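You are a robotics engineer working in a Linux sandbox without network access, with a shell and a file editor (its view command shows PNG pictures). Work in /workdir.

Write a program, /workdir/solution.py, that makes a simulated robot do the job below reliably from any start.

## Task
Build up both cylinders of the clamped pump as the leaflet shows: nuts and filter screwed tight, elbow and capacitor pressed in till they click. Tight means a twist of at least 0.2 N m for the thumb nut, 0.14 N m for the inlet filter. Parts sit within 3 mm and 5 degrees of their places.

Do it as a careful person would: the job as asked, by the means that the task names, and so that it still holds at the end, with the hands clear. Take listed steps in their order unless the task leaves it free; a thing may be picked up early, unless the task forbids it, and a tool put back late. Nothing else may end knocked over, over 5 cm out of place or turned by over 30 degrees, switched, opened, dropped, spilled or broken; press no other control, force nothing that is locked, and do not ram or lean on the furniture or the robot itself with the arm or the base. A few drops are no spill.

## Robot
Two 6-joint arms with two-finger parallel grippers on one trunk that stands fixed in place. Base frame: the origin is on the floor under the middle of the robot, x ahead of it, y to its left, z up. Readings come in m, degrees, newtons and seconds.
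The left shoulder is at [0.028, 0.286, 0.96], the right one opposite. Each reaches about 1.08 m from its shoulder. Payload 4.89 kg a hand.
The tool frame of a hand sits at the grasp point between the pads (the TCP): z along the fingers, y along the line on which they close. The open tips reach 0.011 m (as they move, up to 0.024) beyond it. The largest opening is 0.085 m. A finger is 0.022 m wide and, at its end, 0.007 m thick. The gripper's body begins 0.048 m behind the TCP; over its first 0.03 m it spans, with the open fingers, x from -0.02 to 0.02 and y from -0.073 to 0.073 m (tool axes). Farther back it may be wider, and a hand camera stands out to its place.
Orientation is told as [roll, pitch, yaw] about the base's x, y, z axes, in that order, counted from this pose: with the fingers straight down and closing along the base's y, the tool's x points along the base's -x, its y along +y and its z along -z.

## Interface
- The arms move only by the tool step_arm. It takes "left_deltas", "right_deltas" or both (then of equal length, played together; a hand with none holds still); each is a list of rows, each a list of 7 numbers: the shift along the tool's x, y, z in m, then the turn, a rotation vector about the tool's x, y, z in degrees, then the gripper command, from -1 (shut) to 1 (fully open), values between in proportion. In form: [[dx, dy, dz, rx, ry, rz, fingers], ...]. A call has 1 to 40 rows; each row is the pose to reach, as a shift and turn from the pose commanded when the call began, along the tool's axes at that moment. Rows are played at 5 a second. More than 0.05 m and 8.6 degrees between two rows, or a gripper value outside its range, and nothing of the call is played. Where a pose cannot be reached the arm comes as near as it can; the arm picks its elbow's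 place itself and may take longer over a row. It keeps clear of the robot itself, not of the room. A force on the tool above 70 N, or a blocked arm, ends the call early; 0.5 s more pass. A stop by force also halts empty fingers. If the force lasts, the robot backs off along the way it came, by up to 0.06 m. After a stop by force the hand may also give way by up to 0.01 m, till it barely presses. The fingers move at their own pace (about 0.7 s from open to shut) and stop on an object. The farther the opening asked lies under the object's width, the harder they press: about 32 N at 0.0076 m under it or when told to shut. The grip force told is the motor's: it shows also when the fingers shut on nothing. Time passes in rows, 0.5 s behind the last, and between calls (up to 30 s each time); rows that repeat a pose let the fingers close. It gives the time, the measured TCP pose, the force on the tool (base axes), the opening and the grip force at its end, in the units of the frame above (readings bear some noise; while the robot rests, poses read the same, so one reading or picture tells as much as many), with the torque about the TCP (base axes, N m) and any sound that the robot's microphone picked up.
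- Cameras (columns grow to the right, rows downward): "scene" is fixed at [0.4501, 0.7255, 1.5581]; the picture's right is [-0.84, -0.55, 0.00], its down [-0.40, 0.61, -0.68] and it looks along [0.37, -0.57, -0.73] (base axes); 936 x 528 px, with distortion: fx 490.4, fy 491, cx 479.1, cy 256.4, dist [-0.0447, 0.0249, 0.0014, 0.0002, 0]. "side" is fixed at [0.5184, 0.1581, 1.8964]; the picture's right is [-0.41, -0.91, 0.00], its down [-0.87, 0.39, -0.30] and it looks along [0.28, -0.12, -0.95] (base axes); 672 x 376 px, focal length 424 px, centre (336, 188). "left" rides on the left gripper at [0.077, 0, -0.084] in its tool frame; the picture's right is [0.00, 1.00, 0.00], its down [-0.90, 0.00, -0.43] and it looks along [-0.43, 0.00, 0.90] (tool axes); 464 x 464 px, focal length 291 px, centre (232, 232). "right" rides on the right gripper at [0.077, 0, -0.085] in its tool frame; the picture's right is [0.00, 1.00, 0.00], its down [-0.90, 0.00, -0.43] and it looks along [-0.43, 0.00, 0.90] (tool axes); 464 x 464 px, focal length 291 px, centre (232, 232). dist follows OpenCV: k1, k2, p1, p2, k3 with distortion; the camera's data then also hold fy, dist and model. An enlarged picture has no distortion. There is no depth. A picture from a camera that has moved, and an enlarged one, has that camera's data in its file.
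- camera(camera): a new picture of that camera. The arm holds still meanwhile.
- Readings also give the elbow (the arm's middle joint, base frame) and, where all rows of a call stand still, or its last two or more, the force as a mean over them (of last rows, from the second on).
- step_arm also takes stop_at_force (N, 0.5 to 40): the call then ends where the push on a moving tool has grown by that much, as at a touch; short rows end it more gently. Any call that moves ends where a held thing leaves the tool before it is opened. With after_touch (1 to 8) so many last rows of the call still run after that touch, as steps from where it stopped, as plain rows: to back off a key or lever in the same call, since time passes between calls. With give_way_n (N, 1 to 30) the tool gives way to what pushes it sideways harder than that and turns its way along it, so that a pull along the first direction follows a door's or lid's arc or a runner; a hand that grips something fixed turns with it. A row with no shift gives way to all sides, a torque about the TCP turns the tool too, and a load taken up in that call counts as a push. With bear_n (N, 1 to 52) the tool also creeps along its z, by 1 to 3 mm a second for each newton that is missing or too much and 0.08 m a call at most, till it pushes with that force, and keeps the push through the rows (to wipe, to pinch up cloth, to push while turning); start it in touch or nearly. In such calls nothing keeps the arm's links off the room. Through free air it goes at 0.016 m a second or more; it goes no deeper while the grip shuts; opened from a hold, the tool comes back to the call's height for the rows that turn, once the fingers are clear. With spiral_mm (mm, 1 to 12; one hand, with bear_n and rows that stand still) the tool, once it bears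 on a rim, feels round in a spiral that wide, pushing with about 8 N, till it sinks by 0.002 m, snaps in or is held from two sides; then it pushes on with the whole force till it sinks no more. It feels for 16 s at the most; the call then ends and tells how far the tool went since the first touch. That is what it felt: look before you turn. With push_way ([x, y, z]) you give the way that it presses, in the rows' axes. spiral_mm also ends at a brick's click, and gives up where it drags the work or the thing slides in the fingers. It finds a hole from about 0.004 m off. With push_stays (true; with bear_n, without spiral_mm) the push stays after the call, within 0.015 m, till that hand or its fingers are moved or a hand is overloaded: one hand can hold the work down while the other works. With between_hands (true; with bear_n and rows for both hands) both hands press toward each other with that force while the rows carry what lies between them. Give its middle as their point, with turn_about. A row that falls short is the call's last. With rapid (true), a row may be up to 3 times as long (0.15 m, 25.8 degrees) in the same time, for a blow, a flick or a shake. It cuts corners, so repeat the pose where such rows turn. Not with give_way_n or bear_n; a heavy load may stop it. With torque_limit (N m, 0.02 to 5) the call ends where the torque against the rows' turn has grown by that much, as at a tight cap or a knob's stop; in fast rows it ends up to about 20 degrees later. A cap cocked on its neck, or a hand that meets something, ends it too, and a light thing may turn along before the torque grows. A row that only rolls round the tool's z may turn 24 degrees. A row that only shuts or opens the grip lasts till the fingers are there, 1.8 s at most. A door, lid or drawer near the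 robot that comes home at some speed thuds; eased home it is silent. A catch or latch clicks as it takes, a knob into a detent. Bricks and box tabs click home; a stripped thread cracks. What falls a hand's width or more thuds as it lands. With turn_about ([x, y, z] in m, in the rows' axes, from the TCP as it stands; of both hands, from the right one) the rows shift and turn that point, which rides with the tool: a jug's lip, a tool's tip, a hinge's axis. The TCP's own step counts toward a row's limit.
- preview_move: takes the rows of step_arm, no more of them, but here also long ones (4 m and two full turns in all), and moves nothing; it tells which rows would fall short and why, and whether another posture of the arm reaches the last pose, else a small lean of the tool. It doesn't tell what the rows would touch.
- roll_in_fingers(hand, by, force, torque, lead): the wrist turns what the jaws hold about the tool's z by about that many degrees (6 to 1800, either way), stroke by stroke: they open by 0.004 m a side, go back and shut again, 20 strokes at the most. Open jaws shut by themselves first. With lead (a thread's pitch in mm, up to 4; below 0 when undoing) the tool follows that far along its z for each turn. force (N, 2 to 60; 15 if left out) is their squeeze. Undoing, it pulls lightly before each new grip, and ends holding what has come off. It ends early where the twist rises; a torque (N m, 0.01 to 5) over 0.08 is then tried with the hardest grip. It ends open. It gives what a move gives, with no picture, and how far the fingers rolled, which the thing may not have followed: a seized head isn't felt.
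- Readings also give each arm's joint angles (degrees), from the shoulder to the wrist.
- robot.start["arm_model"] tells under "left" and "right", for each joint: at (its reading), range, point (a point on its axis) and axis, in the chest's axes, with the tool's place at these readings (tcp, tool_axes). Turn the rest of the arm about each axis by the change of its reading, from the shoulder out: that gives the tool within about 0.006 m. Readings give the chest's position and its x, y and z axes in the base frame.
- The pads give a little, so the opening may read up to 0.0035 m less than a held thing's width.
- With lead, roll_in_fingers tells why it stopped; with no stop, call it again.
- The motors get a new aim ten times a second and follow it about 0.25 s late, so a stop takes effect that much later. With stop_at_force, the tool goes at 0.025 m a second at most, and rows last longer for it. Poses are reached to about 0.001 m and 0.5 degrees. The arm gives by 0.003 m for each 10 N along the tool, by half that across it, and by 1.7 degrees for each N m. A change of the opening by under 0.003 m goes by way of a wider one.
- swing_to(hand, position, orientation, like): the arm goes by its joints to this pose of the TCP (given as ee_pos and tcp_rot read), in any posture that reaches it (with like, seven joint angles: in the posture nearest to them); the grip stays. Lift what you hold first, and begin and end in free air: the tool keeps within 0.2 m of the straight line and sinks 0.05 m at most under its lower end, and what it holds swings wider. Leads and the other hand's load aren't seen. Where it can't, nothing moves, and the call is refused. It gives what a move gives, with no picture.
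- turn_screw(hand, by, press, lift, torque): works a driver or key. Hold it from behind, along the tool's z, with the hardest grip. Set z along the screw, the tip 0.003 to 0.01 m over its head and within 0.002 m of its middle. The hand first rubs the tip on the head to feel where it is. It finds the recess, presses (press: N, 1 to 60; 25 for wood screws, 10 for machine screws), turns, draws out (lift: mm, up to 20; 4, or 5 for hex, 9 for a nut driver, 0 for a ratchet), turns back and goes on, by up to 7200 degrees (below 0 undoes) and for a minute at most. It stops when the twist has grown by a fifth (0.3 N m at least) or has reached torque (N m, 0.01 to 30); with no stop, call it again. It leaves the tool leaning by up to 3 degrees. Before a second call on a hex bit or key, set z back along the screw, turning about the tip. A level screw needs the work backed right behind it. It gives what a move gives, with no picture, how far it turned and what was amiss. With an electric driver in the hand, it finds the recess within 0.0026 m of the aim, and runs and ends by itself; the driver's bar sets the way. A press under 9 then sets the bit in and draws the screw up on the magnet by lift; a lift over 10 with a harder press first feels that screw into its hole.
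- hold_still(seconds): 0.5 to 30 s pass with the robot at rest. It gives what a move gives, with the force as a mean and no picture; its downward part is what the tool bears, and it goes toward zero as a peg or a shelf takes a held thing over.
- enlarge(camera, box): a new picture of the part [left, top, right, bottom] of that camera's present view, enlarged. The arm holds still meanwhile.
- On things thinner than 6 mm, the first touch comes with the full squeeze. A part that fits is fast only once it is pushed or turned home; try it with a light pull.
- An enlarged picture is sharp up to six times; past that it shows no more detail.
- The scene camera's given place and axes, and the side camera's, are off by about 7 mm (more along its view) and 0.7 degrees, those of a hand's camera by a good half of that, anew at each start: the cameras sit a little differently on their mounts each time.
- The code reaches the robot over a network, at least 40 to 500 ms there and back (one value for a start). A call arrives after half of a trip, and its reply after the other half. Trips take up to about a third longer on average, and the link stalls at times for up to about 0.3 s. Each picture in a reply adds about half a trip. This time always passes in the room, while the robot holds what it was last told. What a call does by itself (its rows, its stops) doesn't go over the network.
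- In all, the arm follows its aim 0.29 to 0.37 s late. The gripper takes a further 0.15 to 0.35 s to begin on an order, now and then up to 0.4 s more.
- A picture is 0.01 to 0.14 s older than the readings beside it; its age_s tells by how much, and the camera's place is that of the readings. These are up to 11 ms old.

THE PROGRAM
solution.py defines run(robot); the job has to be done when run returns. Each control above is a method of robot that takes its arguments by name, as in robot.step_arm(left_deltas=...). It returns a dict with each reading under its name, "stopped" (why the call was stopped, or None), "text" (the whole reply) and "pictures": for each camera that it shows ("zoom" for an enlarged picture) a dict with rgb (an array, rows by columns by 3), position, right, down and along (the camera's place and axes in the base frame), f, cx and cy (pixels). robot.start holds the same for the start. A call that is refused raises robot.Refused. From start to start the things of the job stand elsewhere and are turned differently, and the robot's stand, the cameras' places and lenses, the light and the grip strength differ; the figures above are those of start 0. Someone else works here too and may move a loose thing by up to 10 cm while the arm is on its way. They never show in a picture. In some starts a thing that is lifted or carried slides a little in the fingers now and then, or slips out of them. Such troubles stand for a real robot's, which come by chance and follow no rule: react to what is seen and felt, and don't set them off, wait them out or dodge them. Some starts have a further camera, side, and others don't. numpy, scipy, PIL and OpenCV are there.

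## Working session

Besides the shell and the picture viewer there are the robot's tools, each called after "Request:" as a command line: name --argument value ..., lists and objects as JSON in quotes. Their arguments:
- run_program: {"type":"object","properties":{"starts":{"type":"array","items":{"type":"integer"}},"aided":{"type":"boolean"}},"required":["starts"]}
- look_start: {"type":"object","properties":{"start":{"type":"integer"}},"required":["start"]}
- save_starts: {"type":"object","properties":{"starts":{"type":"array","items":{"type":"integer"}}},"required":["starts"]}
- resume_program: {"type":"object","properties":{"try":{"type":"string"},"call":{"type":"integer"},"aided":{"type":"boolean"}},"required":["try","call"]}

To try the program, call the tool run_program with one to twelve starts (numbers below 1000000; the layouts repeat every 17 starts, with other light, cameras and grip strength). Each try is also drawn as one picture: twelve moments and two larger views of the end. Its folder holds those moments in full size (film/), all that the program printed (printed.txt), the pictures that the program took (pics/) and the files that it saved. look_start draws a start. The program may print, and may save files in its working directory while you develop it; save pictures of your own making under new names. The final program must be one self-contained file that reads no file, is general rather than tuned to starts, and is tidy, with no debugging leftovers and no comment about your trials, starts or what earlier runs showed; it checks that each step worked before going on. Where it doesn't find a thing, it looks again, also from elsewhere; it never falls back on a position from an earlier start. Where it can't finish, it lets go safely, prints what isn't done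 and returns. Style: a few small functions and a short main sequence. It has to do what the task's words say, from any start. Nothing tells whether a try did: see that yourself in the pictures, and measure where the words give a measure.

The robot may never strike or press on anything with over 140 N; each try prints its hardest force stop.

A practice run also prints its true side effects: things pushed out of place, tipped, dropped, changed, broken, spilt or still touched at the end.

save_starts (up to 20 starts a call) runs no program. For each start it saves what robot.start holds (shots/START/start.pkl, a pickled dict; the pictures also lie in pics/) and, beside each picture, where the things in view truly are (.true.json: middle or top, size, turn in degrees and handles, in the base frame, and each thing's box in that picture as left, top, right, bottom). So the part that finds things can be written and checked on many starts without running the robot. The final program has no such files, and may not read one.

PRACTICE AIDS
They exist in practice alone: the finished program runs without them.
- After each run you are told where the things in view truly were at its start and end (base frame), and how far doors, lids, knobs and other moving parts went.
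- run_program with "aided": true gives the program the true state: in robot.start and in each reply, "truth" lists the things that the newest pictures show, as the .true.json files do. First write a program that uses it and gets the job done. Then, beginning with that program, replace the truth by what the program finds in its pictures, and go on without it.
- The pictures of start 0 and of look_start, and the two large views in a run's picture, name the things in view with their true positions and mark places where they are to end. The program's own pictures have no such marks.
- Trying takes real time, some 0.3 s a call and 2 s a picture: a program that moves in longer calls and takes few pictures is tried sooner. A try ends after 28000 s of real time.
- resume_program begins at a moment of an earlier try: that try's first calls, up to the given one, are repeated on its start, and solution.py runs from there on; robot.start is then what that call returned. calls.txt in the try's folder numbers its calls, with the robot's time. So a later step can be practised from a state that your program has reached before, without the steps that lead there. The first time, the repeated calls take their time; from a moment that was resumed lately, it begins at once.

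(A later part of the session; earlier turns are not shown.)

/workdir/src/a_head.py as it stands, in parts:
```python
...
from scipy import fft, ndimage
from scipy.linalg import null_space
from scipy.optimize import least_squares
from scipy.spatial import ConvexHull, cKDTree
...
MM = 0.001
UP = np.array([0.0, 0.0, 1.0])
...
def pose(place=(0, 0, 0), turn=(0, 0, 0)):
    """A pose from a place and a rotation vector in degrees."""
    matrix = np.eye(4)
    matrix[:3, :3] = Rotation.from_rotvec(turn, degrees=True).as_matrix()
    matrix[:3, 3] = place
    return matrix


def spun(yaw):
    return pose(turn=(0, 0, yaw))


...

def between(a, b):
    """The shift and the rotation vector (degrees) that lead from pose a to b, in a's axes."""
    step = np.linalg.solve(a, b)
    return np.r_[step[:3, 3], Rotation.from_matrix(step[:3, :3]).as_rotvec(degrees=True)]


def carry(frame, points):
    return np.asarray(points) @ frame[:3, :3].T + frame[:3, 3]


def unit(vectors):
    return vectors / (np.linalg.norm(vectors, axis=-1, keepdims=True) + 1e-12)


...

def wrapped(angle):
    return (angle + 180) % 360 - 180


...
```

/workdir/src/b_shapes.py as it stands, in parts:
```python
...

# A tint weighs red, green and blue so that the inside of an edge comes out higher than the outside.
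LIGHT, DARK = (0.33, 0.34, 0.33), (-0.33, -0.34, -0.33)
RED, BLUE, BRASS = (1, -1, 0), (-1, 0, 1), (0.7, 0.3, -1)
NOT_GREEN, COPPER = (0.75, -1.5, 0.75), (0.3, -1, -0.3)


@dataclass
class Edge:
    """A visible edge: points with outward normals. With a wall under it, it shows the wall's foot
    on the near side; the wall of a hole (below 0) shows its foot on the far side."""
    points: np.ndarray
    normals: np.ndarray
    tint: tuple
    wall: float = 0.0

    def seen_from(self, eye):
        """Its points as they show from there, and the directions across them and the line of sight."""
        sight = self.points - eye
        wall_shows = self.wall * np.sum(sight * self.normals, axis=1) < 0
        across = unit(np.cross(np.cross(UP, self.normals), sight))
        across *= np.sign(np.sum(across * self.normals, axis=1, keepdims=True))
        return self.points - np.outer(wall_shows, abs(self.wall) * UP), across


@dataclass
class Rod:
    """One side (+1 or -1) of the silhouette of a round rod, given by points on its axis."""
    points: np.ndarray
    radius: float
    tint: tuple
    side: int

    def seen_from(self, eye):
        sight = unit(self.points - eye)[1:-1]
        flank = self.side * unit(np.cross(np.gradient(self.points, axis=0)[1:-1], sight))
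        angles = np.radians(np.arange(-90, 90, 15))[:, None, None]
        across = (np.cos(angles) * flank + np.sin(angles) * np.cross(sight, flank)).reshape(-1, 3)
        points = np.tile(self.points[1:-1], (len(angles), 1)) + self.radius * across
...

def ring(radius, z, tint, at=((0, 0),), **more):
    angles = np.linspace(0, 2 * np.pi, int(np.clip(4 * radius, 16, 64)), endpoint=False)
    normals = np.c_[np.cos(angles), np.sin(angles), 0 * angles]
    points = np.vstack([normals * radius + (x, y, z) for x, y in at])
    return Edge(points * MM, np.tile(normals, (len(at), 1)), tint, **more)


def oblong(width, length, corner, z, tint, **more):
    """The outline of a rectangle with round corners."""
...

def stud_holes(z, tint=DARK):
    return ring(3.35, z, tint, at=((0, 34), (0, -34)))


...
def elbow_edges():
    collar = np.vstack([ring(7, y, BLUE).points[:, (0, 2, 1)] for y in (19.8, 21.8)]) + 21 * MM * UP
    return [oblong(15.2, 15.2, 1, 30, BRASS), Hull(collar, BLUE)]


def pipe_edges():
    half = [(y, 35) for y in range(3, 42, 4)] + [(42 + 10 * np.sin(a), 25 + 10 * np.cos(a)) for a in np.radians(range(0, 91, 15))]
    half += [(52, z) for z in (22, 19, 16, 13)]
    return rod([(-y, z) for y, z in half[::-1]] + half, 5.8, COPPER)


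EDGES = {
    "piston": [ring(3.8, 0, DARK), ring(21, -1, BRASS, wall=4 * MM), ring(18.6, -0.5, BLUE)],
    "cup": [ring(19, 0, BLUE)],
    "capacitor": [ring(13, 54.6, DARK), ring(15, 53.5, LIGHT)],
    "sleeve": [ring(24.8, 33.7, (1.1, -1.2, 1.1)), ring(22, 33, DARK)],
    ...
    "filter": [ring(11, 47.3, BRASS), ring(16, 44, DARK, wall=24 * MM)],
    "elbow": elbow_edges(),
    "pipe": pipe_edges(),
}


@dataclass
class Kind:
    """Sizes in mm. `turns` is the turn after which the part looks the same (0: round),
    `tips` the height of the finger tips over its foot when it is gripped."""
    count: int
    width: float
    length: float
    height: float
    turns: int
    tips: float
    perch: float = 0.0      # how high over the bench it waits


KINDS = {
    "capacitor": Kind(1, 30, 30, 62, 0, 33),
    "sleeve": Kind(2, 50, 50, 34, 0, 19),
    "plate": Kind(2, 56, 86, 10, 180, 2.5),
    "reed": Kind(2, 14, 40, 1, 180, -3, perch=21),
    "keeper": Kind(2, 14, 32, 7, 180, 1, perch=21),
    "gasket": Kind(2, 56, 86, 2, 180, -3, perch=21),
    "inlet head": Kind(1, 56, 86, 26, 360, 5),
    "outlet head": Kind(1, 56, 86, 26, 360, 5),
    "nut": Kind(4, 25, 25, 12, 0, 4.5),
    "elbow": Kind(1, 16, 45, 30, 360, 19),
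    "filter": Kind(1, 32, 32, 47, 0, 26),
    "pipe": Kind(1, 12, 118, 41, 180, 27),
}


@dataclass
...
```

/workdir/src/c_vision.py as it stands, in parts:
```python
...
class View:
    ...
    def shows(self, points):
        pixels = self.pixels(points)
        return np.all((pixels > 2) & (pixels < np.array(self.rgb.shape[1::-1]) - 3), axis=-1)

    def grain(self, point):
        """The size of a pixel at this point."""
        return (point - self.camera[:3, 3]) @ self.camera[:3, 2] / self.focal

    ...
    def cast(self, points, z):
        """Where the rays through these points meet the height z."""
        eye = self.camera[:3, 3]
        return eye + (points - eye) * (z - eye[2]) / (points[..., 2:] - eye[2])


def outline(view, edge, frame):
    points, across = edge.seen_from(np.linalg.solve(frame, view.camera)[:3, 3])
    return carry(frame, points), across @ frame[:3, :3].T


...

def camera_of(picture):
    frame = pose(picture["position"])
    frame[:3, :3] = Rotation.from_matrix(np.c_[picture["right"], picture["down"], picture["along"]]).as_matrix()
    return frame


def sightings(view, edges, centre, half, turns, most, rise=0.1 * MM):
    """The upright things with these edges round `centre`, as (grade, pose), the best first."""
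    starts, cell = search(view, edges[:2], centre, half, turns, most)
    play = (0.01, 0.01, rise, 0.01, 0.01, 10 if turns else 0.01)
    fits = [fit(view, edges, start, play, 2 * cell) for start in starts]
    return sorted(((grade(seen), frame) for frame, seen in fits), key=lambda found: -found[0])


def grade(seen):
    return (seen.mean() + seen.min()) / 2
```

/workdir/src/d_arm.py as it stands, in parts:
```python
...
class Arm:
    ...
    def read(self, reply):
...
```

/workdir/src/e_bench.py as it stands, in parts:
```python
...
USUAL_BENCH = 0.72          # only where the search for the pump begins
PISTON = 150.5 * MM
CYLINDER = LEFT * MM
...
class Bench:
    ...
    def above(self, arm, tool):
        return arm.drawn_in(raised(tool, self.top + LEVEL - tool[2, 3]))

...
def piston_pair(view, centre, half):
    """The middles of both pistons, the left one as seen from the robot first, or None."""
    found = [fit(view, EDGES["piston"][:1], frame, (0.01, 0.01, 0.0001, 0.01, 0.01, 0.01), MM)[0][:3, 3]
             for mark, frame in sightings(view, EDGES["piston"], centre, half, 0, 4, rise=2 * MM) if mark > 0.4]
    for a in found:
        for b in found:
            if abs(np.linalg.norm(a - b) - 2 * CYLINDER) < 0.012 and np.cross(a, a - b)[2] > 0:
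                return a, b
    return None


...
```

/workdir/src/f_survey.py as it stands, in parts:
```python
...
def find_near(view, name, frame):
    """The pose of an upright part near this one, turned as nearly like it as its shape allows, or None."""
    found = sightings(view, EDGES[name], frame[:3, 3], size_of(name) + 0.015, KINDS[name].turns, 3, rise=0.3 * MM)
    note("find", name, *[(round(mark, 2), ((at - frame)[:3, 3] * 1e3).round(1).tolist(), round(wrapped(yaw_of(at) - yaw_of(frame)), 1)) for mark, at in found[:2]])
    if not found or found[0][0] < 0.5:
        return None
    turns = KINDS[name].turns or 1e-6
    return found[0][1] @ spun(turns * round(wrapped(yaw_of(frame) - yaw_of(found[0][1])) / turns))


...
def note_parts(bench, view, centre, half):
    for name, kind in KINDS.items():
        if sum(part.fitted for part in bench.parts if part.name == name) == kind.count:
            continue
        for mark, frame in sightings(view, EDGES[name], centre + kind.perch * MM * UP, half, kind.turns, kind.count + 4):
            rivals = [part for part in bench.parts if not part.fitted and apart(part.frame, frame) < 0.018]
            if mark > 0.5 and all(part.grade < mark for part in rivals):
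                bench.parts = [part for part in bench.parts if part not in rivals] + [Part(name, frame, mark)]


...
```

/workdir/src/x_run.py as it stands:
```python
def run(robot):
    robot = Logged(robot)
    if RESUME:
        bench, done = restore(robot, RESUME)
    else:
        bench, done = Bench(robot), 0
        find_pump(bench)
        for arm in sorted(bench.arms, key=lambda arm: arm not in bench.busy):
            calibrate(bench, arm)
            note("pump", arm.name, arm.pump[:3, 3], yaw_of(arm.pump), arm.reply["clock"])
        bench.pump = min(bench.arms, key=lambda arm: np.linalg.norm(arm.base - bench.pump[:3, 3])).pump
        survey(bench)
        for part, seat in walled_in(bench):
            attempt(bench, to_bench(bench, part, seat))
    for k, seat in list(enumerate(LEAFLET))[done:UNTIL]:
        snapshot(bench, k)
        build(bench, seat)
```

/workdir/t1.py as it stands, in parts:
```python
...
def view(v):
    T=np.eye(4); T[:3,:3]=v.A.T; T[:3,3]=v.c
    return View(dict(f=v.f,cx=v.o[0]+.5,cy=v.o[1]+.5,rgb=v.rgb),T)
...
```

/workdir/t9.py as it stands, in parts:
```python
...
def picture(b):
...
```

View /workdir/tmp/v.png

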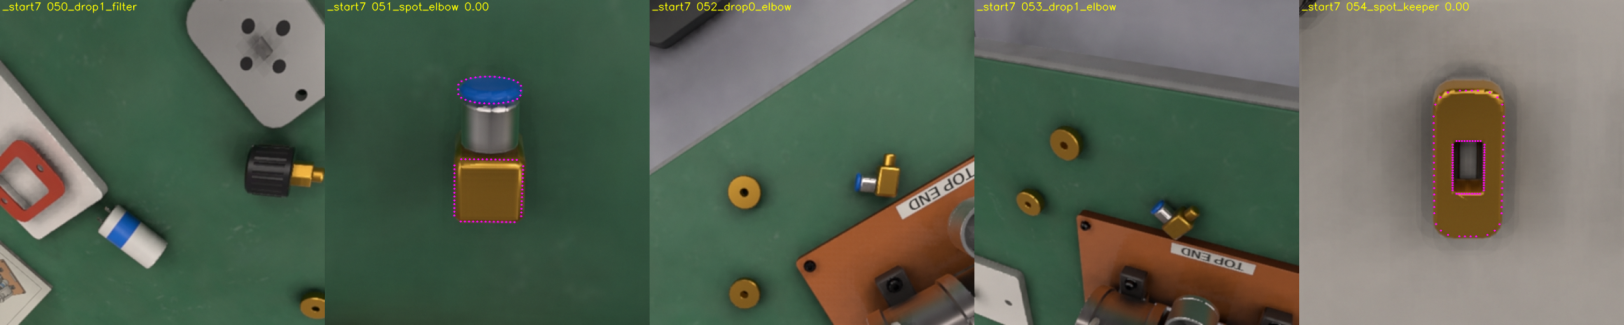

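```bash
cd /workdir && python - <<'E'
s=open('src/b_shapes.py').read()
a=s.index('# A tint weighs'); b=s.index('@dataclass\nclass Edge')
s=s[:a]+'''# A tint weighs red, green and blue so that the inside of an edge comes out higher than the outside.
LIGHT, DARK = (0.33, 0.34, 0.33), (-0.33, -0.34, -0.33)
RED, BLUE, BRASS = (1, -1, 0), (-1, 0, 1), (0.7, 0.3, -1)
NOT_GREEN, COPPER = (0.75, -1.5, 0.75), (0.3, -1, -0.3)
ANY = None      # any change of colour counts


'''+s[b:]
a=s.index('@dataclass\nclass Hull'); b=s.index('def ring(')
s=s[:a]+'''@dataclass
class Silhouette:
    """The silhouette of a body made of convex pieces, each given by its corners."""
    pieces: list
    tint: tuple

    def seen_from(self, eye):
        ahead = unit(self.pieces[0].mean(axis=0) - eye)
        right = unit(np.cross(ahead, (0.36, 0.48, 0.8)))
        axes = np.c_[right, np.cross(ahead, right)]

        def flat(points):
            return (points - eye) @ axes / ((points - eye) @ ahead)[:, None]

        hulls, found = [ConvexHull(flat(piece)) for piece in self.pieces], []
        count = 56 / sum(hull.area for hull in hulls)
        for piece, hull in zip(self.pieces, hulls):
            order = np.r_[hull.vertices, hull.vertices[0]]
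            run = np.r_[0, np.cumsum(np.linalg.norm(np.diff(hull.points[order], axis=0), axis=1))]
            marks = np.arange(0.5 / count, run[-1], 1 / count)
            points = np.stack([np.interp(marks, run, axis) for axis in piece[order].T], axis=1)
            across = unit(np.cross(np.diff(piece[order], axis=0)[np.searchsorted(run, marks) - 1], points - eye))
            outside = np.ones(len(points), bool)
            for other in hulls:
                if other is not hull:
                    outside &= (flat(points + MM * across) @ other.equations[:, :2].T + other.equations[:, 2]).max(axis=1) > 0
            found.append((points[outside], across[outside]))
        return tuple(map(np.vstack, zip(*found)))


'''+s[b:]
a=s.index('def stud_holes'); b=s.index('def pipe_edges')
s=s[:a]+'''def drum(radius, low, high, at=(0, 0)):
    return np.vstack([ring(radius, z, ANY, at=(at,)).points for z in (low, high)])


def tube(radius, start, end, z):
    """A drum that lies along y."""
    return drum(radius, start, end, at=(0, z))[:, (0, 2, 1)]


def slab(width, length, corner, low, high):
    return np.vstack([oblong(width, length, corner, z, ANY).points for z in (low, high)])


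def stud_holes(z):
    return ring(3.35, z, DARK, at=((0, 34), (0, -34)))


def head_edges(boss):
    return [oblong(56, 86, 14, 22, NOT_GREEN, wall=22 * MM), ring(9.5, 26, boss, at=((-14, 0),), wall=4 * MM),
            ring(5.4, 22, DARK, at=((14, 0),)), stud_holes(22)]


'''+s[b:]
s=s.replace('''EDGES = {
    "piston"''','''COLLAR = Silhouette([tube(7, 19.8, 21.8, 21)], BLUE)

# The edges that show from above.
EDGES = {
    "piston"''').replace('''    "cup": [ring(19, 0, BLUE)],
''','').replace('"elbow": elbow_edges(),','"elbow": [oblong(15.2, 15.2, 1, 30, BRASS), COLLAR],')
s=s.replace('''    "pipe": pipe_edges(),
}
''','''    "pipe": pipe_edges(),
}

# The convex pieces of each part, and what shows besides their silhouette from the side and from below.
HEAD = [slab(56, 86, 14, 0, 22), drum(9.5, 22, 26, at=(-14, 0))]
BODIES = {
    "capacitor": [np.vstack([drum(15, 1, 53.5), drum(13.5, 0, 55)])],
    "sleeve": [drum(25, 0, 34)],
    "plate": [slab(56, 86, 14, 0, 10), slab(5, 10, 1, 10, 19)],
    "reed": [slab(14, 40, 6.9, 0, 1)],
    "keeper": [slab(14, 32, 4.5, 0, 6)],
    "gasket": [slab(56, 86, 14, 0, 2)],
    "inlet head": HEAD,
    "outlet head": HEAD,
    "nut": [drum(12.4, 3.3, 11.7), drum(7, 0, 3)],
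    "filter": [np.vstack([drum(16, 20, 44), drum(12, 18, 47)]), drum(7, 9, 18), drum(4.5, 0, 9)],
    "elbow": [slab(16, 16, 2.1, 9, 30), drum(4.4, 0, 9), tube(6.5, 8, 21.8, 21)],
    "pipe": [tube(5.8, -46, 46, 35), *(drum(5.5, 0, 28, at=(0, y)) for y in (51.5, -51.5))],
}
FROM_SIDE = {
    "capacitor": [Silhouette([drum(15, 31, 47)], BLUE)],
    "elbow": [COLLAR],
    "pipe": EDGES["pipe"],
}
FROM_BELOW = {
    "plate": [stud_holes(0)],
    "inlet head": [stud_holes(0)],
    "outlet head": [stud_holes(0)],
    "nut": [ring(3.3, 0, DARK)],
    "elbow": [COLLAR],
    "pipe": EDGES["pipe"],
}
''')
open('src/b_shapes.py','w').write(s)

s=open('src/c_vision.py').read()
a=s.index('def outline(')
s=s[:a]+'''def camera_of(picture):
    frame = pose(picture["position"])
    frame[:3, :3] = Rotation.from_matrix(np.c_[picture["right"], picture["down"], picture["along"]]).as_matrix()
    return frame


def outline(view, edge, frame):
    points, across = edge.seen_from(np.linalg.solve(frame, view.camera)[:3, 3])
    return carry(frame, points), across @ frame[:3, :3].T


def edges_of(name, frame, view):
    """The edges that a part shows in a view."""
    facing = unit(np.linalg.solve(frame, view.camera)[:3, 3])[2]
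    if facing > 0.45:
        return EDGES[name]
    return [Silhouette(BODIES[name], ANY)] + (FROM_BELOW if facing < -0.6 else FROM_SIDE).get(name, [])


def find_edge(view, edge, frame, reach):
    """Looks across an edge for the step in its tint. Gives the points, the directions,
    how far out the step lies, and how clear it is (0 to 1)."""
    points, across = outline(view, edge, frame)
    step = max(view.grain(frame[:3, 3]) / 2, reach / 20)
    count = int(np.ceil(reach / step)) + 3
    offsets = np.arange(-count, count + 1) * step
    colours = view.colours(points[:, None] + across[:, None] * offsets[:, None])
    colours /= colours.mean(axis=(1, 2), keepdims=True) + 20
    change = colours[:, :-4] + colours[:, 1:-3] - colours[:, 3:-1] - colours[:, 4:]
    slope = np.sqrt(np.mean(change ** 2, axis=2)) if edge.tint is ANY else change @ np.array(edge.tint)
    offsets = offsets[2:-2]
    peak = (slope[:, 1:-1] >= slope[:, :-2]) & (slope[:, 1:-1] > slope[:, 2:])
    best = 1 + np.argmax(peak * slope[:, 1:-1] / (1 + (offsets[1:-1] / reach) ** 2), axis=1)
    rows = np.arange(len(points))
    before, at, after = (slope[rows, best + k] for k in (-1, 0, 1))
    shift = offsets[best] + step * np.clip((after - before) / (2 * (2 * at - before - after) + 1e-9), -0.5, 0.5)
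    clear = np.clip((at - 0.04) / 0.1, 0, 1) * peak[rows, best - 1] * view.shows(points)
    return points, across, shift, clear


def shares(sights, frame, within):
    """For pairs of a view and an edge, the share of the edge that is seen where it belongs."""
    found = [find_edge(view, edge, frame, 2 * within) for view, edge in sights]
    return np.array([np.mean(clear * (abs(shift) < within)) for _, _, shift, clear in found])


def fit(sights, start, play, reach, axes=np.eye(4), fine=0.4 * MM):
    """Fits a thing's pose to pairs of a view and an edge. `play` tells how far it may lie from the start,
    as three lengths and three angles in these axes. Gives the pose and the share of each edge that is seen."""
    frame, fine = start, max(fine, 1.2 * sights[0][0].grain(start[:3, 3]))
    turn = np.kron(np.eye(2), axes[:3, :3].T @ start[:3, :3]) / np.array(play)[:, None]
    stiffness = turn.T @ turn
    for span in np.r_[np.geomspace(max(reach, fine), fine, 6), fine]:
        found = [find_edge(view, edge, frame, span) for view, edge in sights]
        points, across, shift, clear = map(np.concatenate, zip(*found))
        local, normal = carry(np.linalg.inv(frame), points), across @ frame[:3, :3]
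        slopes = np.c_[normal, np.radians(np.cross(local, normal))]
        change, pull = np.zeros(6), stiffness @ between(start, frame)
        for _ in range(4):
            weights = clear / (1 + ((shift - slopes @ change) / (0.3 * span)) ** 2) / span ** 2
            change = np.linalg.solve(slopes.T @ (slopes * weights[:, None]) + stiffness, slopes.T @ (weights * shift) - pull)
        frame = frame @ pose(change[:3], change[3:])
    return frame, shares(sights, frame, fine)


def grade(seen):
    return (seen.mean() + seen.min()) / 2


def slope_field(image, shade, tint):
    """The directions in which a tint falls off, as complex numbers; with any change of colour, their squares."""
    rows, columns = np.gradient(image if tint is ANY else image @ np.float32(tint)[:, None], axis=(0, 1))
    power = 2 if tint is ANY else 1
    field = np.mean((-columns - 1j * rows) ** power, axis=2)
    strength = abs(field) ** (1 / power) / shade
    return field / (abs(field) + 1e-9) * strength / (strength + 0.05), power


def search(view, edges, frame, half, turns, most):
    """Slides a thing's edges over a level square round this pose of it, and turns them about the vertical.
    Gives the likeliest places as (score, pose), and the size of the steps."""
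    shape = [outline(view, edge, frame)[0] for edge in edges]
    centre, top = frame[:3, 3], np.median(shape[0][:, 2])
    size = np.linalg.norm(np.vstack(shape)[:, :2] - centre[:2], axis=1).max()
    cell = max(size / 14, half / 125, 1 * MM)
    count = fft.next_fast_len(int(2 * half / cell))
    ticks = (np.arange(count) - count // 2) * cell
    grid = np.stack(np.meshgrid(centre[0] + ticks, centre[1] + ticks, top), axis=-1)[:, :, 0]
    image = view.colours(grid, blur=0.55 * cell / view.grain(centre))
    shade = (cv2.blur(image.mean(axis=2), (5, 5)) + 20) / np.maximum(view.shows(grid), 1e-3)
    fields, powers = zip(*(slope_field(image, shade, edge.tint) for edge in edges))
    spectra = fft.fft2(np.complex64(fields))
    poses = [turned(frame, yaw) for yaw in (np.arange(0, turns, np.degrees(1.6 * cell / size)) if turns else [0])]
    scores = []
    for trial in poses:
        kernels = np.zeros_like(spectra)
        for kernel, edge, power in zip(kernels, edges, powers):
            points, across = outline(view, edge, trial)
            points, beyond = view.cast(points, top), view.cast(points + MM * across, top)
            cells = np.round((centre - points)[:, :2] / cell).astype(int) % count
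            np.add.at(kernel, (cells[:, 1], cells[:, 0]), (unit(beyond - points) @ (1, -1j, 0)) ** power / len(points))
        scores.append(fft.ifft2((fft.fft2(kernels) * spectra).mean(axis=0)).real)
    best, turn = np.max(scores, axis=0), np.argmax(scores, axis=0)
    rows, columns = np.nonzero((best == ndimage.maximum_filter(best, 9)) & (best > 0.15))
    order = np.argsort(-best[rows, columns])[:most]
    return [(best[r, c], pose((ticks[c], ticks[r], 0)) @ poses[turn[r, c]]) for r, c in zip(rows[order], columns[order])], cell


def sightings(view, edges, frame, half, turns, most, rise=0.1 * MM):
    """The things with these edges that rest as in this pose and near it, as (grade, pose), the best first."""
    starts, cell = search(view, edges[:2], frame, half, turns, most)
    play = (0.01, 0.01, rise, 0.01, 0.01, 10 if turns else 0.01)
    fits = [fit([(view, edge) for edge in edges], start, play, 2 * cell) for _, start in starts]
    return sorted(((grade(seen), frame) for frame, seen in fits), key=lambda found: -found[0])
'''
open('src/c_vision.py','w').write(s)

s=open('src/a_head.py').read()
s=s.replace("from scipy.linalg import null_space\n","")
s=s.replace('''def between(a, b):''','''def turned(frame, yaw):
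    """The pose, turned about the vertical through its origin."""
    return pose(frame[:3, 3]) @ spun(yaw) @ pose(-frame[:3, 3]) @ frame


def between(a, b):''')
s=s.replace('''def wrapped(''','''def tilt_of(frame):
    return np.degrees(np.arccos(np.clip(frame[2, 2], -1, 1)))


def wrapped(''')
open('src/a_head.py','w').write(s)

s=open('src/e_bench.py').read()
s=s.replace('''[fit(view, EDGES["piston"][:1], frame,''','''[fit([(view, EDGES["piston"][0])], frame,''').replace('''sightings(view, EDGES["piston"], centre, half''','''sightings(view, EDGES["piston"], pose(centre), half''').replace("PISTON = 150.5 * MM","PISTON = 151 * MM")
open('src/e_bench.py','w').write(s)
s=open('src/f_survey.py').read()
s=s.replace("sightings(view, EDGES[name], frame[:3, 3], size_of","sightings(view, EDGES[name], pose(frame[:3, 3]), size_of").replace("sightings(view, EDGES[name], centre + kind.perch * MM * UP,","sightings(view, EDGES[name], pose(centre + kind.perch * MM * UP),")
open('src/f_survey.py','w').write(s)
E
cat t3.py; cat t10.py | head -50
```

```text
from tv import *
import json, glob, sys, os
os.environ['OMP_NUM_THREADS']='1'
cv2.setNumThreads(1)
g=load_src('a_head.py','b_shapes.py','c_vision.py')
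globals().update({k:v for k,v in g.items() if not k.startswith('__')})
ONLY=sys.argv[1:] if __name__=='__main__' else []
def one(s):
    vs=load_views(g,RUNS[s],'survey'); out=[]; T={}
    for k,v in enumerate(vs):
        c=v.info['centre']
        for name,kind in KINDS.items():
            if ONLY and name not in ONLY: continue
            t=time.time()
            for mark,fr in sightings(v,EDGES[name],c+UP*kind.perch*MM,0.24,kind.turns,kind.count+2):
                out.append((name,k,mark,fr))
            T[name]=T.get(name,0)+time.time()-t
    return s,out,T
if __name__=='__main__':
    from multiprocessing import Pool
    R={}
    with Pool(2) as p:
        for s,out,T in p.imap(one,range(17)):
            R[s]=out
            if s<2: print({k:round(v,1) for k,v in T.items()})
    if ONLY:
        old=pickle.load(open('tmp/det.pkl','rb')); R={s:R[s]+[o for o in old[s] if o[0] not in ONLY] for s in R}
    pickle.dump(R,open('tmp/det.pkl','wb'))
    for name,kind in KINDS.items():
        line=[]
        if ONLY and name not in ONLY: continue
        for s in R:
            c=sorted([o for o in R[s] if o[0]==name],key=lambda o:-o[2]); kept=[]
            for o in c:
                if all(apart(o[3],q[3])>0.02 for q in kept): kept.append(o)
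            line.append('%d/%d'%(100*kept[kind.count-1][2],100*kept[kind.count][2]))
        print(name,' '.join(line))
from t9 import *
def patch(s,b):
    if s==10: b.parts.append(Part('pipe',pose((1.093,-0.345,0.72))@spun(157+90),1))
    if s==14: b.parts.append(Part('pipe',pose((1.097,-0.396,0.72))@spun(-121+90),1))
def seq(s):
    b=make(s); out=[]; t=time.time()
    patch(s,b)
    def do(pl,tag=''):
        room=Room(b,pl.part); b.busy=[pl.arm]
        ga=room.gaps(pl.arm,pl.hold,[pl.start@pl.hold.tool]); gb=room.gaps(pl.arm,pl.hold,[pl.end@pl.hold.tool])
        lean=np.linalg.norm(lean_and_spin(pl.start@pl.hold.tool)[0])
        if pl.cost>2.5 or lean>25 or not pl.seat: out.append('%s%s%s %s c%.1f t%d w%d (%d,%d|%d,%d)'%(tag,pl.part.name,'*' if not pl.seat else '',pl.arm.name[0],pl.cost,round(lean),pl.hold.width*1e3,*[min(99,1000*x) for x in ga+gb]))
        pl.part.frame=pl.end; pl.part.fitted=bool(pl.seat)
    for part,seat in walled_in(b): do(to_bench(b,part,seat),'EARLY ')
    for seat in LEAFLET:
        for _ in range(3):
            try: pl=choose(b,seat)
            except Trouble as e: out.append('!!'+str(e)); break
            do(pl)
            if pl.seat: break
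    return s,out,time.time()-t
if __name__=='__main__':
    from multiprocessing import Pool
    with Pool(2) as p:
        for s,o,t in p.imap(seq,[int(a) for a in sys.argv[1:]] or range(17)): print(s,'%ds'%t,'; '.join(o),flush=True)
```

```bash
cd /workdir && ls && wc -l src/*.py && cat build.sh && cat src/a_head.py src/b_shapes.py
```

```text
ba.py
base.py
build.sh
lg.py
m1.py
m2.py
meas.py
nt.sh
old
pics
rect.py
runs
sheet.py
shots
solution.py
src
start0
t1.py
t10.py
t11.py
t12.py
t13.py
t14.py
t15.py
t2.py
t3.py
t4.py
t5.py
t6.py
t7.py
t8.py
t9.py
tmp
tv.py
vw.py
   77 src/a_head.py
  248 src/b_shapes.py
  148 src/c_vision.py
  184 src/d_arm.py
  145 src/e_bench.py
  116 src/f_survey.py
  152 src/g_plan.py
  175 src/h_hands.py
   17 src/x_run.py
   52 src/z_dev.py
 1314 total
#!/bin/bash
# usage: build.sh [run step [until]]
cd /workdir
R=None; [ -n "$1" ] && [ "$1" != - ] && R="'$(ls /workdir/runs/$1/state_$(printf %02d $2)_*.pkl)'"
( cat src/[a-w]_*.py src/z_dev.py; echo "RESUME, UNTIL = $R, ${3:-None}"; cat src/x_run.py ) > solution.py
python -c "import ast;ast.parse(open('solution.py').read())" && wc -l solution.py && echo $R
"""Builds up both cylinders of the clamped pump, in the order of the leaflet.

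Poses are 4x4 matrices and lengths are metres, but the drawings of the parts are in mm.
A part's frame has its origin under its middle, z up, and x along the line on which it is gripped.
The pump's frame lies on the bench under its middle, with x to its back and y to its left.
"""
import re
from dataclasses import dataclass, replace
from functools import cache
from itertools import product

import cv2
import numpy as np
from scipy import fft, ndimage
from scipy.optimize import least_squares
from scipy.spatial import ConvexHull, cKDTree
from scipy.spatial.transform import Rotation

MM = 0.001
UP = np.array([0.0, 0.0, 1.0])
DOWN = np.diag([-1.0, 1.0, -1.0, 1.0])       # the tool with its fingers straight down


# ---------------------------------------------------------------- poses

def pose(place=(0, 0, 0), turn=(0, 0, 0)):
    """A pose from a place and a rotation vector in degrees."""
    matrix = np.eye(4)
    matrix[:3, :3] = Rotation.from_rotvec(turn, degrees=True).as_matrix()
    matrix[:3, 3] = place
    return matrix


def spun(yaw):
    return pose(turn=(0, 0, yaw))


def raised(frame, height):
    return pose(UP * height) @ frame


def turned(frame, yaw):
    """The pose, turned about the vertical through its origin."""
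    return pose(frame[:3, 3]) @ spun(yaw) @ pose(-frame[:3, 3]) @ frame


def between(a, b):
    """The shift and the rotation vector (degrees) that lead from pose a to b, in a's axes."""
    step = np.linalg.solve(a, b)
    return np.r_[step[:3, 3], Rotation.from_matrix(step[:3, :3]).as_rotvec(degrees=True)]


def carry(frame, points):
    return np.asarray(points) @ frame[:3, :3].T + frame[:3, 3]


def unit(vectors):
    return vectors / (np.linalg.norm(vectors, axis=-1, keepdims=True) + 1e-12)


def yaw_of(frame):
    return np.degrees(np.arctan2(frame[1, 0], frame[0, 0]))


def tilt_of(frame):
    return np.degrees(np.arccos(np.clip(frame[2, 2], -1, 1)))


def wrapped(angle):
    return (angle + 180) % 360 - 180


def apart(a, b):
    """The level distance of two poses."""
    return np.linalg.norm(a[:2, 3] - b[:2, 3])


# ---------------------------------------------------------------- what the things look like

# A tint weighs red, green and blue so that the inside of an edge comes out higher than the outside.
LIGHT, DARK = (0.33, 0.34, 0.33), (-0.33, -0.34, -0.33)
RED, BLUE, BRASS = (1, -1, 0), (-1, 0, 1), (0.7, 0.3, -1)
NOT_GREEN, COPPER = (0.75, -1.5, 0.75), (0.3, -1, -0.3)
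ANY = None      # any change of colour counts


@dataclass
class Edge:
    """A visible edge: points with outward normals. With a wall under it, it shows the wall's foot
    on the near side; the wall of a hole (below 0) shows its foot on the far side."""
    points: np.ndarray
    normals: np.ndarray
    tint: tuple
    wall: float = 0.0

    def seen_from(self, eye):
        """Its points as they show from there, and the directions across them and the line of sight."""
        sight = self.points - eye
        wall_shows = self.wall * np.sum(sight * self.normals, axis=1) < 0
        across = unit(np.cross(np.cross(UP, self.normals), sight))
        across *= np.sign(np.sum(across * self.normals, axis=1, keepdims=True))
        return self.points - np.outer(wall_shows, abs(self.wall) * UP), across


@dataclass
class Rod:
    """One side (+1 or -1) of the silhouette of a round rod, given by points on its axis."""
    points: np.ndarray
    radius: float
    tint: tuple
    side: int

    def seen_from(self, eye):
        sight = unit(self.points - eye)[1:-1]
        flank = self.side * unit(np.cross(np.gradient(self.points, axis=0)[1:-1], sight))
        angles = np.radians(np.arange(-90, 90, 15))[:, None, None]
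        across = (np.cos(angles) * flank + np.sin(angles) * np.cross(sight, flank)).reshape(-1, 3)
        points = np.tile(self.points[1:-1], (len(angles), 1)) + self.radius * across
        off_axis = np.linalg.norm(np.cross(self.points - points[:, None], unit(points - eye)[:, None]), axis=2)
        outermost = off_axis.min(axis=1) > 0.99 * self.radius
        return points[outermost], across[outermost]


@dataclass
class Silhouette:
    """The silhouette of a body made of convex pieces, each given by its corners."""
    pieces: list
    tint: tuple

    def seen_from(self, eye):
        ahead = unit(self.pieces[0].mean(axis=0) - eye)
        right = unit(np.cross(ahead, (0.36, 0.48, 0.8)))
        axes = np.c_[right, np.cross(ahead, right)]

        def flat(points):
            return (points - eye) @ axes / ((points - eye) @ ahead)[:, None]

        hulls, found = [ConvexHull(flat(piece)) for piece in self.pieces], []
        count = 56 / sum(hull.area for hull in hulls)
        for piece, hull in zip(self.pieces, hulls):
            order = np.r_[hull.vertices, hull.vertices[0]]
            run = np.r_[0, np.cumsum(np.linalg.norm(np.diff(hull.points[order], axis=0), axis=1))]
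            marks = np.arange(0.5 / count, run[-1], 1 / count)
            points = np.stack([np.interp(marks, run, axis) for axis in piece[order].T], axis=1)
            across = unit(np.cross(np.diff(piece[order], axis=0)[np.searchsorted(run, marks) - 1], points - eye))
            outside = np.ones(len(points), bool)
            for other in hulls:
                if other is not hull:
                    outside &= (flat(points + MM * across) @ other.equations[:, :2].T + other.equations[:, 2]).max(axis=1) > 0
            found.append((points[outside], across[outside]))
        return tuple(map(np.vstack, zip(*found)))


def ring(radius, z, tint, at=((0, 0),), **more):
    angles = np.linspace(0, 2 * np.pi, int(np.clip(4 * radius, 16, 64)), endpoint=False)
    normals = np.c_[np.cos(angles), np.sin(angles), 0 * angles]
    points = np.vstack([normals * radius + (x, y, z) for x, y in at])
    return Edge(points * MM, np.tile(normals, (len(at), 1)), tint, **more)


def oblong(width, length, corner, z, tint, **more):
    """The outline of a rectangle with round corners."""
    core = np.array([width / 2 - corner, length / 2 - corner, 0])
    points, normals = [], []
    for quarter in range(4):
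        arc = np.radians(90 * quarter + np.array([0, 22.5, 45, 67.5, 90]))
        arc = np.c_[np.cos(arc), np.sin(arc), 0 * arc]
        start = core * np.sign(arc[2])
        end = core * np.sign(np.cross(UP, arc[2]))
        count = int(np.ceil(64 * np.linalg.norm(end - start) / (2 * width + 2 * length)))
        side = [start + (end - start) * (k + 0.5) / count + corner * arc[4] for k in range(count)]
        bend = arc[1:4] if corner > 2 else arc[:0]
        points += list(start + corner * bend) + side
        normals += list(bend) + [arc[4]] * count
    return Edge((np.array(points) + z * UP) * MM, np.array(normals), tint, **more)


def rod(path, radius, tint):
    """Both sides of a rod whose axis runs through these points of the y-z plane."""
    return [Rod(np.insert(np.array(path, float), 0, 0, axis=1) * MM, radius * MM, tint, side) for side in (1, -1)]


def drum(radius, low, high, at=(0, 0)):
    return np.vstack([ring(radius, z, ANY, at=(at,)).points for z in (low, high)])


def tube(radius, start, end, z):
    """A drum that lies along y."""
    return drum(radius, start, end, at=(0, z))[:, (0, 2, 1)]


def slab(width, length, corner, low, high):
    return np.vstack([oblong(width, length, corner, z, ANY).points for z in (low, high)])


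def stud_holes(z):
    return ring(3.35, z, DARK, at=((0, 34), (0, -34)))


def head_edges(boss):
    return [oblong(56, 86, 14, 22, NOT_GREEN, wall=22 * MM), ring(9.5, 26, boss, at=((-14, 0),), wall=4 * MM),
            ring(5.4, 22, DARK, at=((14, 0),)), stud_holes(22)]


def pipe_edges():
    half = [(y, 35) for y in range(3, 42, 4)] + [(42 + 10 * np.sin(a), 25 + 10 * np.cos(a)) for a in np.radians(range(0, 91, 15))]
    half += [(52, z) for z in (22, 19, 16, 13)]
    return rod([(-y, z) for y, z in half[::-1]] + half, 5.8, COPPER)


COLLAR = Silhouette([tube(7, 19.8, 21.8, 21)], BLUE)

# The edges that show from above.
EDGES = {
    "piston": [ring(3.8, 0, DARK), ring(21, -1, BRASS, wall=4 * MM), ring(18.6, -0.5, BLUE)],
    "capacitor": [ring(13, 54.6, DARK), ring(15, 53.5, LIGHT)],
    "sleeve": [ring(24.8, 33.7, (1.1, -1.2, 1.1)), ring(22, 33, DARK)],
    "plate": [oblong(55.6, 85.6, 14, 10, LIGHT), stud_holes(10),
              ring(3.6, 10.4, DARK, at=((12.5, 0), (-12.5, 0), (0, 13.5), (0, -13.5)))],
    "reed": [oblong(14, 40, 6.9, 1, BLUE, wall=MM), oblong(6, 11, 0.5, 1, BRASS, wall=-MM)],
    "keeper": [oblong(13.6, 31, 4.5, 5.5, BRASS), oblong(6.2, 11.2, 0.5, 6.5, BLUE)],
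    "gasket": [oblong(56, 86, 14, 2, RED, wall=2 * MM), oblong(38, 48, 5, 2, (-1, 1, 0), wall=-2 * MM)],
    "inlet head": head_edges(BLUE),
    "outlet head": head_edges(RED),
    "nut": [ring(12.2, 11.8, BRASS), ring(3.3, 12, DARK)],
    "filter": [ring(11, 47.3, BRASS), ring(16, 44, DARK, wall=24 * MM)],
    "elbow": [oblong(15.2, 15.2, 1, 30, BRASS), COLLAR],
    "pipe": pipe_edges(),
}

# The convex pieces of each part, and what shows besides their silhouette from the side and from below.
HEAD = [slab(56, 86, 14, 0, 22), drum(9.5, 22, 26, at=(-14, 0))]
BODIES = {
    "capacitor": [np.vstack([drum(15, 1, 53.5), drum(13.5, 0, 55)])],
    "sleeve": [drum(25, 0, 34)],
    "plate": [slab(56, 86, 14, 0, 10), slab(5, 10, 1, 10, 19)],
    "reed": [slab(14, 40, 6.9, 0, 1)],
    "keeper": [slab(14, 32, 4.5, 0, 6)],
    "gasket": [slab(56, 86, 14, 0, 2)],
    "inlet head": HEAD,
    "outlet head": HEAD,
    "nut": [drum(12.4, 3.3, 11.7), drum(7, 0, 3)],
    "filter": [np.vstack([drum(16, 20, 44), drum(12, 18, 47)]), drum(7, 9, 18), drum(4.5, 0, 9)],
    "elbow": [slab(16, 16, 2.1, 9, 30), drum(4.4, 0, 9), tube(6.5, 8, 21.8, 21)],
    "pipe": [tube(5.8, -46, 46, 35), *(drum(5.5, 0, 28, at=(0, y)) for y in (51.5, -51.5))],
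}
FROM_SIDE = {
    "capacitor": [Silhouette([drum(15, 31, 47)], BLUE)],
    "elbow": [COLLAR],
    "pipe": EDGES["pipe"],
}
FROM_BELOW = {
    "plate": [stud_holes(0)],
    "inlet head": [stud_holes(0)],
    "outlet head": [stud_holes(0)],
    "nut": [ring(3.3, 0, DARK)],
    "elbow": [COLLAR],
    "pipe": EDGES["pipe"],
}


@dataclass
class Kind:
    """Sizes in mm. `turns` is the turn after which the part looks the same (0: round),
    `tips` the height of the finger tips over its foot when it is gripped."""
    count: int
    width: float
    length: float
    height: float
    turns: int
    tips: float
    perch: float = 0.0      # how high over the bench it waits


KINDS = {
    "capacitor": Kind(1, 30, 30, 62, 0, 33),
    "sleeve": Kind(2, 50, 50, 34, 0, 19),
    "plate": Kind(2, 56, 86, 10, 180, 2.5),
    "reed": Kind(2, 14, 40, 1, 180, -3, perch=21),
    "keeper": Kind(2, 14, 32, 7, 180, 1, perch=21),
    "gasket": Kind(2, 56, 86, 2, 180, -3, perch=21),
    "inlet head": Kind(1, 56, 86, 26, 360, 5),
    "outlet head": Kind(1, 56, 86, 26, 360, 5),
    "nut": Kind(4, 25, 25, 12, 0, 4.5),
    "elbow": Kind(1, 16, 45, 30, 360, 19),
    "filter": Kind(1, 32, 32, 47, 0, 26),
    "pipe": Kind(1, 12, 118, 41, 180, 27),
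}


@dataclass
class Seat:
    """Where a part belongs on the pump (mm and degrees), how high over that it first meets
    something on its way down, and how it is made fast."""
    name: str
    x: float
    y: float
    z: float
    yaw: float
    entry: float
    click: bool = False
    twist: float = 0.0

    @property
    def frame(self):
        return pose(np.array([self.x, self.y, self.z]) * MM) @ spun(self.yaw)


LEFT, RIGHT = 65.5, -65.5
LEAFLET = [
    Seat("capacitor", -68, 0, 55, 0, 18, click=True),
    *(Seat("sleeve", 0, y, 122, 0, 29) for y in (LEFT, RIGHT)),
    *(Seat("plate", 0, y, 156, 90, 41) for y in (LEFT, RIGHT)),
    *(Seat("reed", 0, y, 166, 90, 9) for y in (LEFT, RIGHT)),
    *(Seat("keeper", 0, y, 167, 90, 8) for y in (LEFT, RIGHT)),
    *(Seat("gasket", 0, y, 166, 90, 31) for y in (LEFT, RIGHT)),
    Seat("inlet head", 0, LEFT, 168, -90, 29),
    Seat("outlet head", 0, RIGHT, 168, 90, 29),
    *(Seat("nut", x, y, 190, 0, 7, twist=0.2) for y in (LEFT, RIGHT) for x in (34, -34)),
    Seat("elbow", 0, RIGHT - 14, 185, 180, 9, click=True),
    Seat("filter", 0, LEFT + 14, 185, 0, 9, twist=0.14),
    Seat("pipe", 0, 0, 181, 0, 9),
]
```

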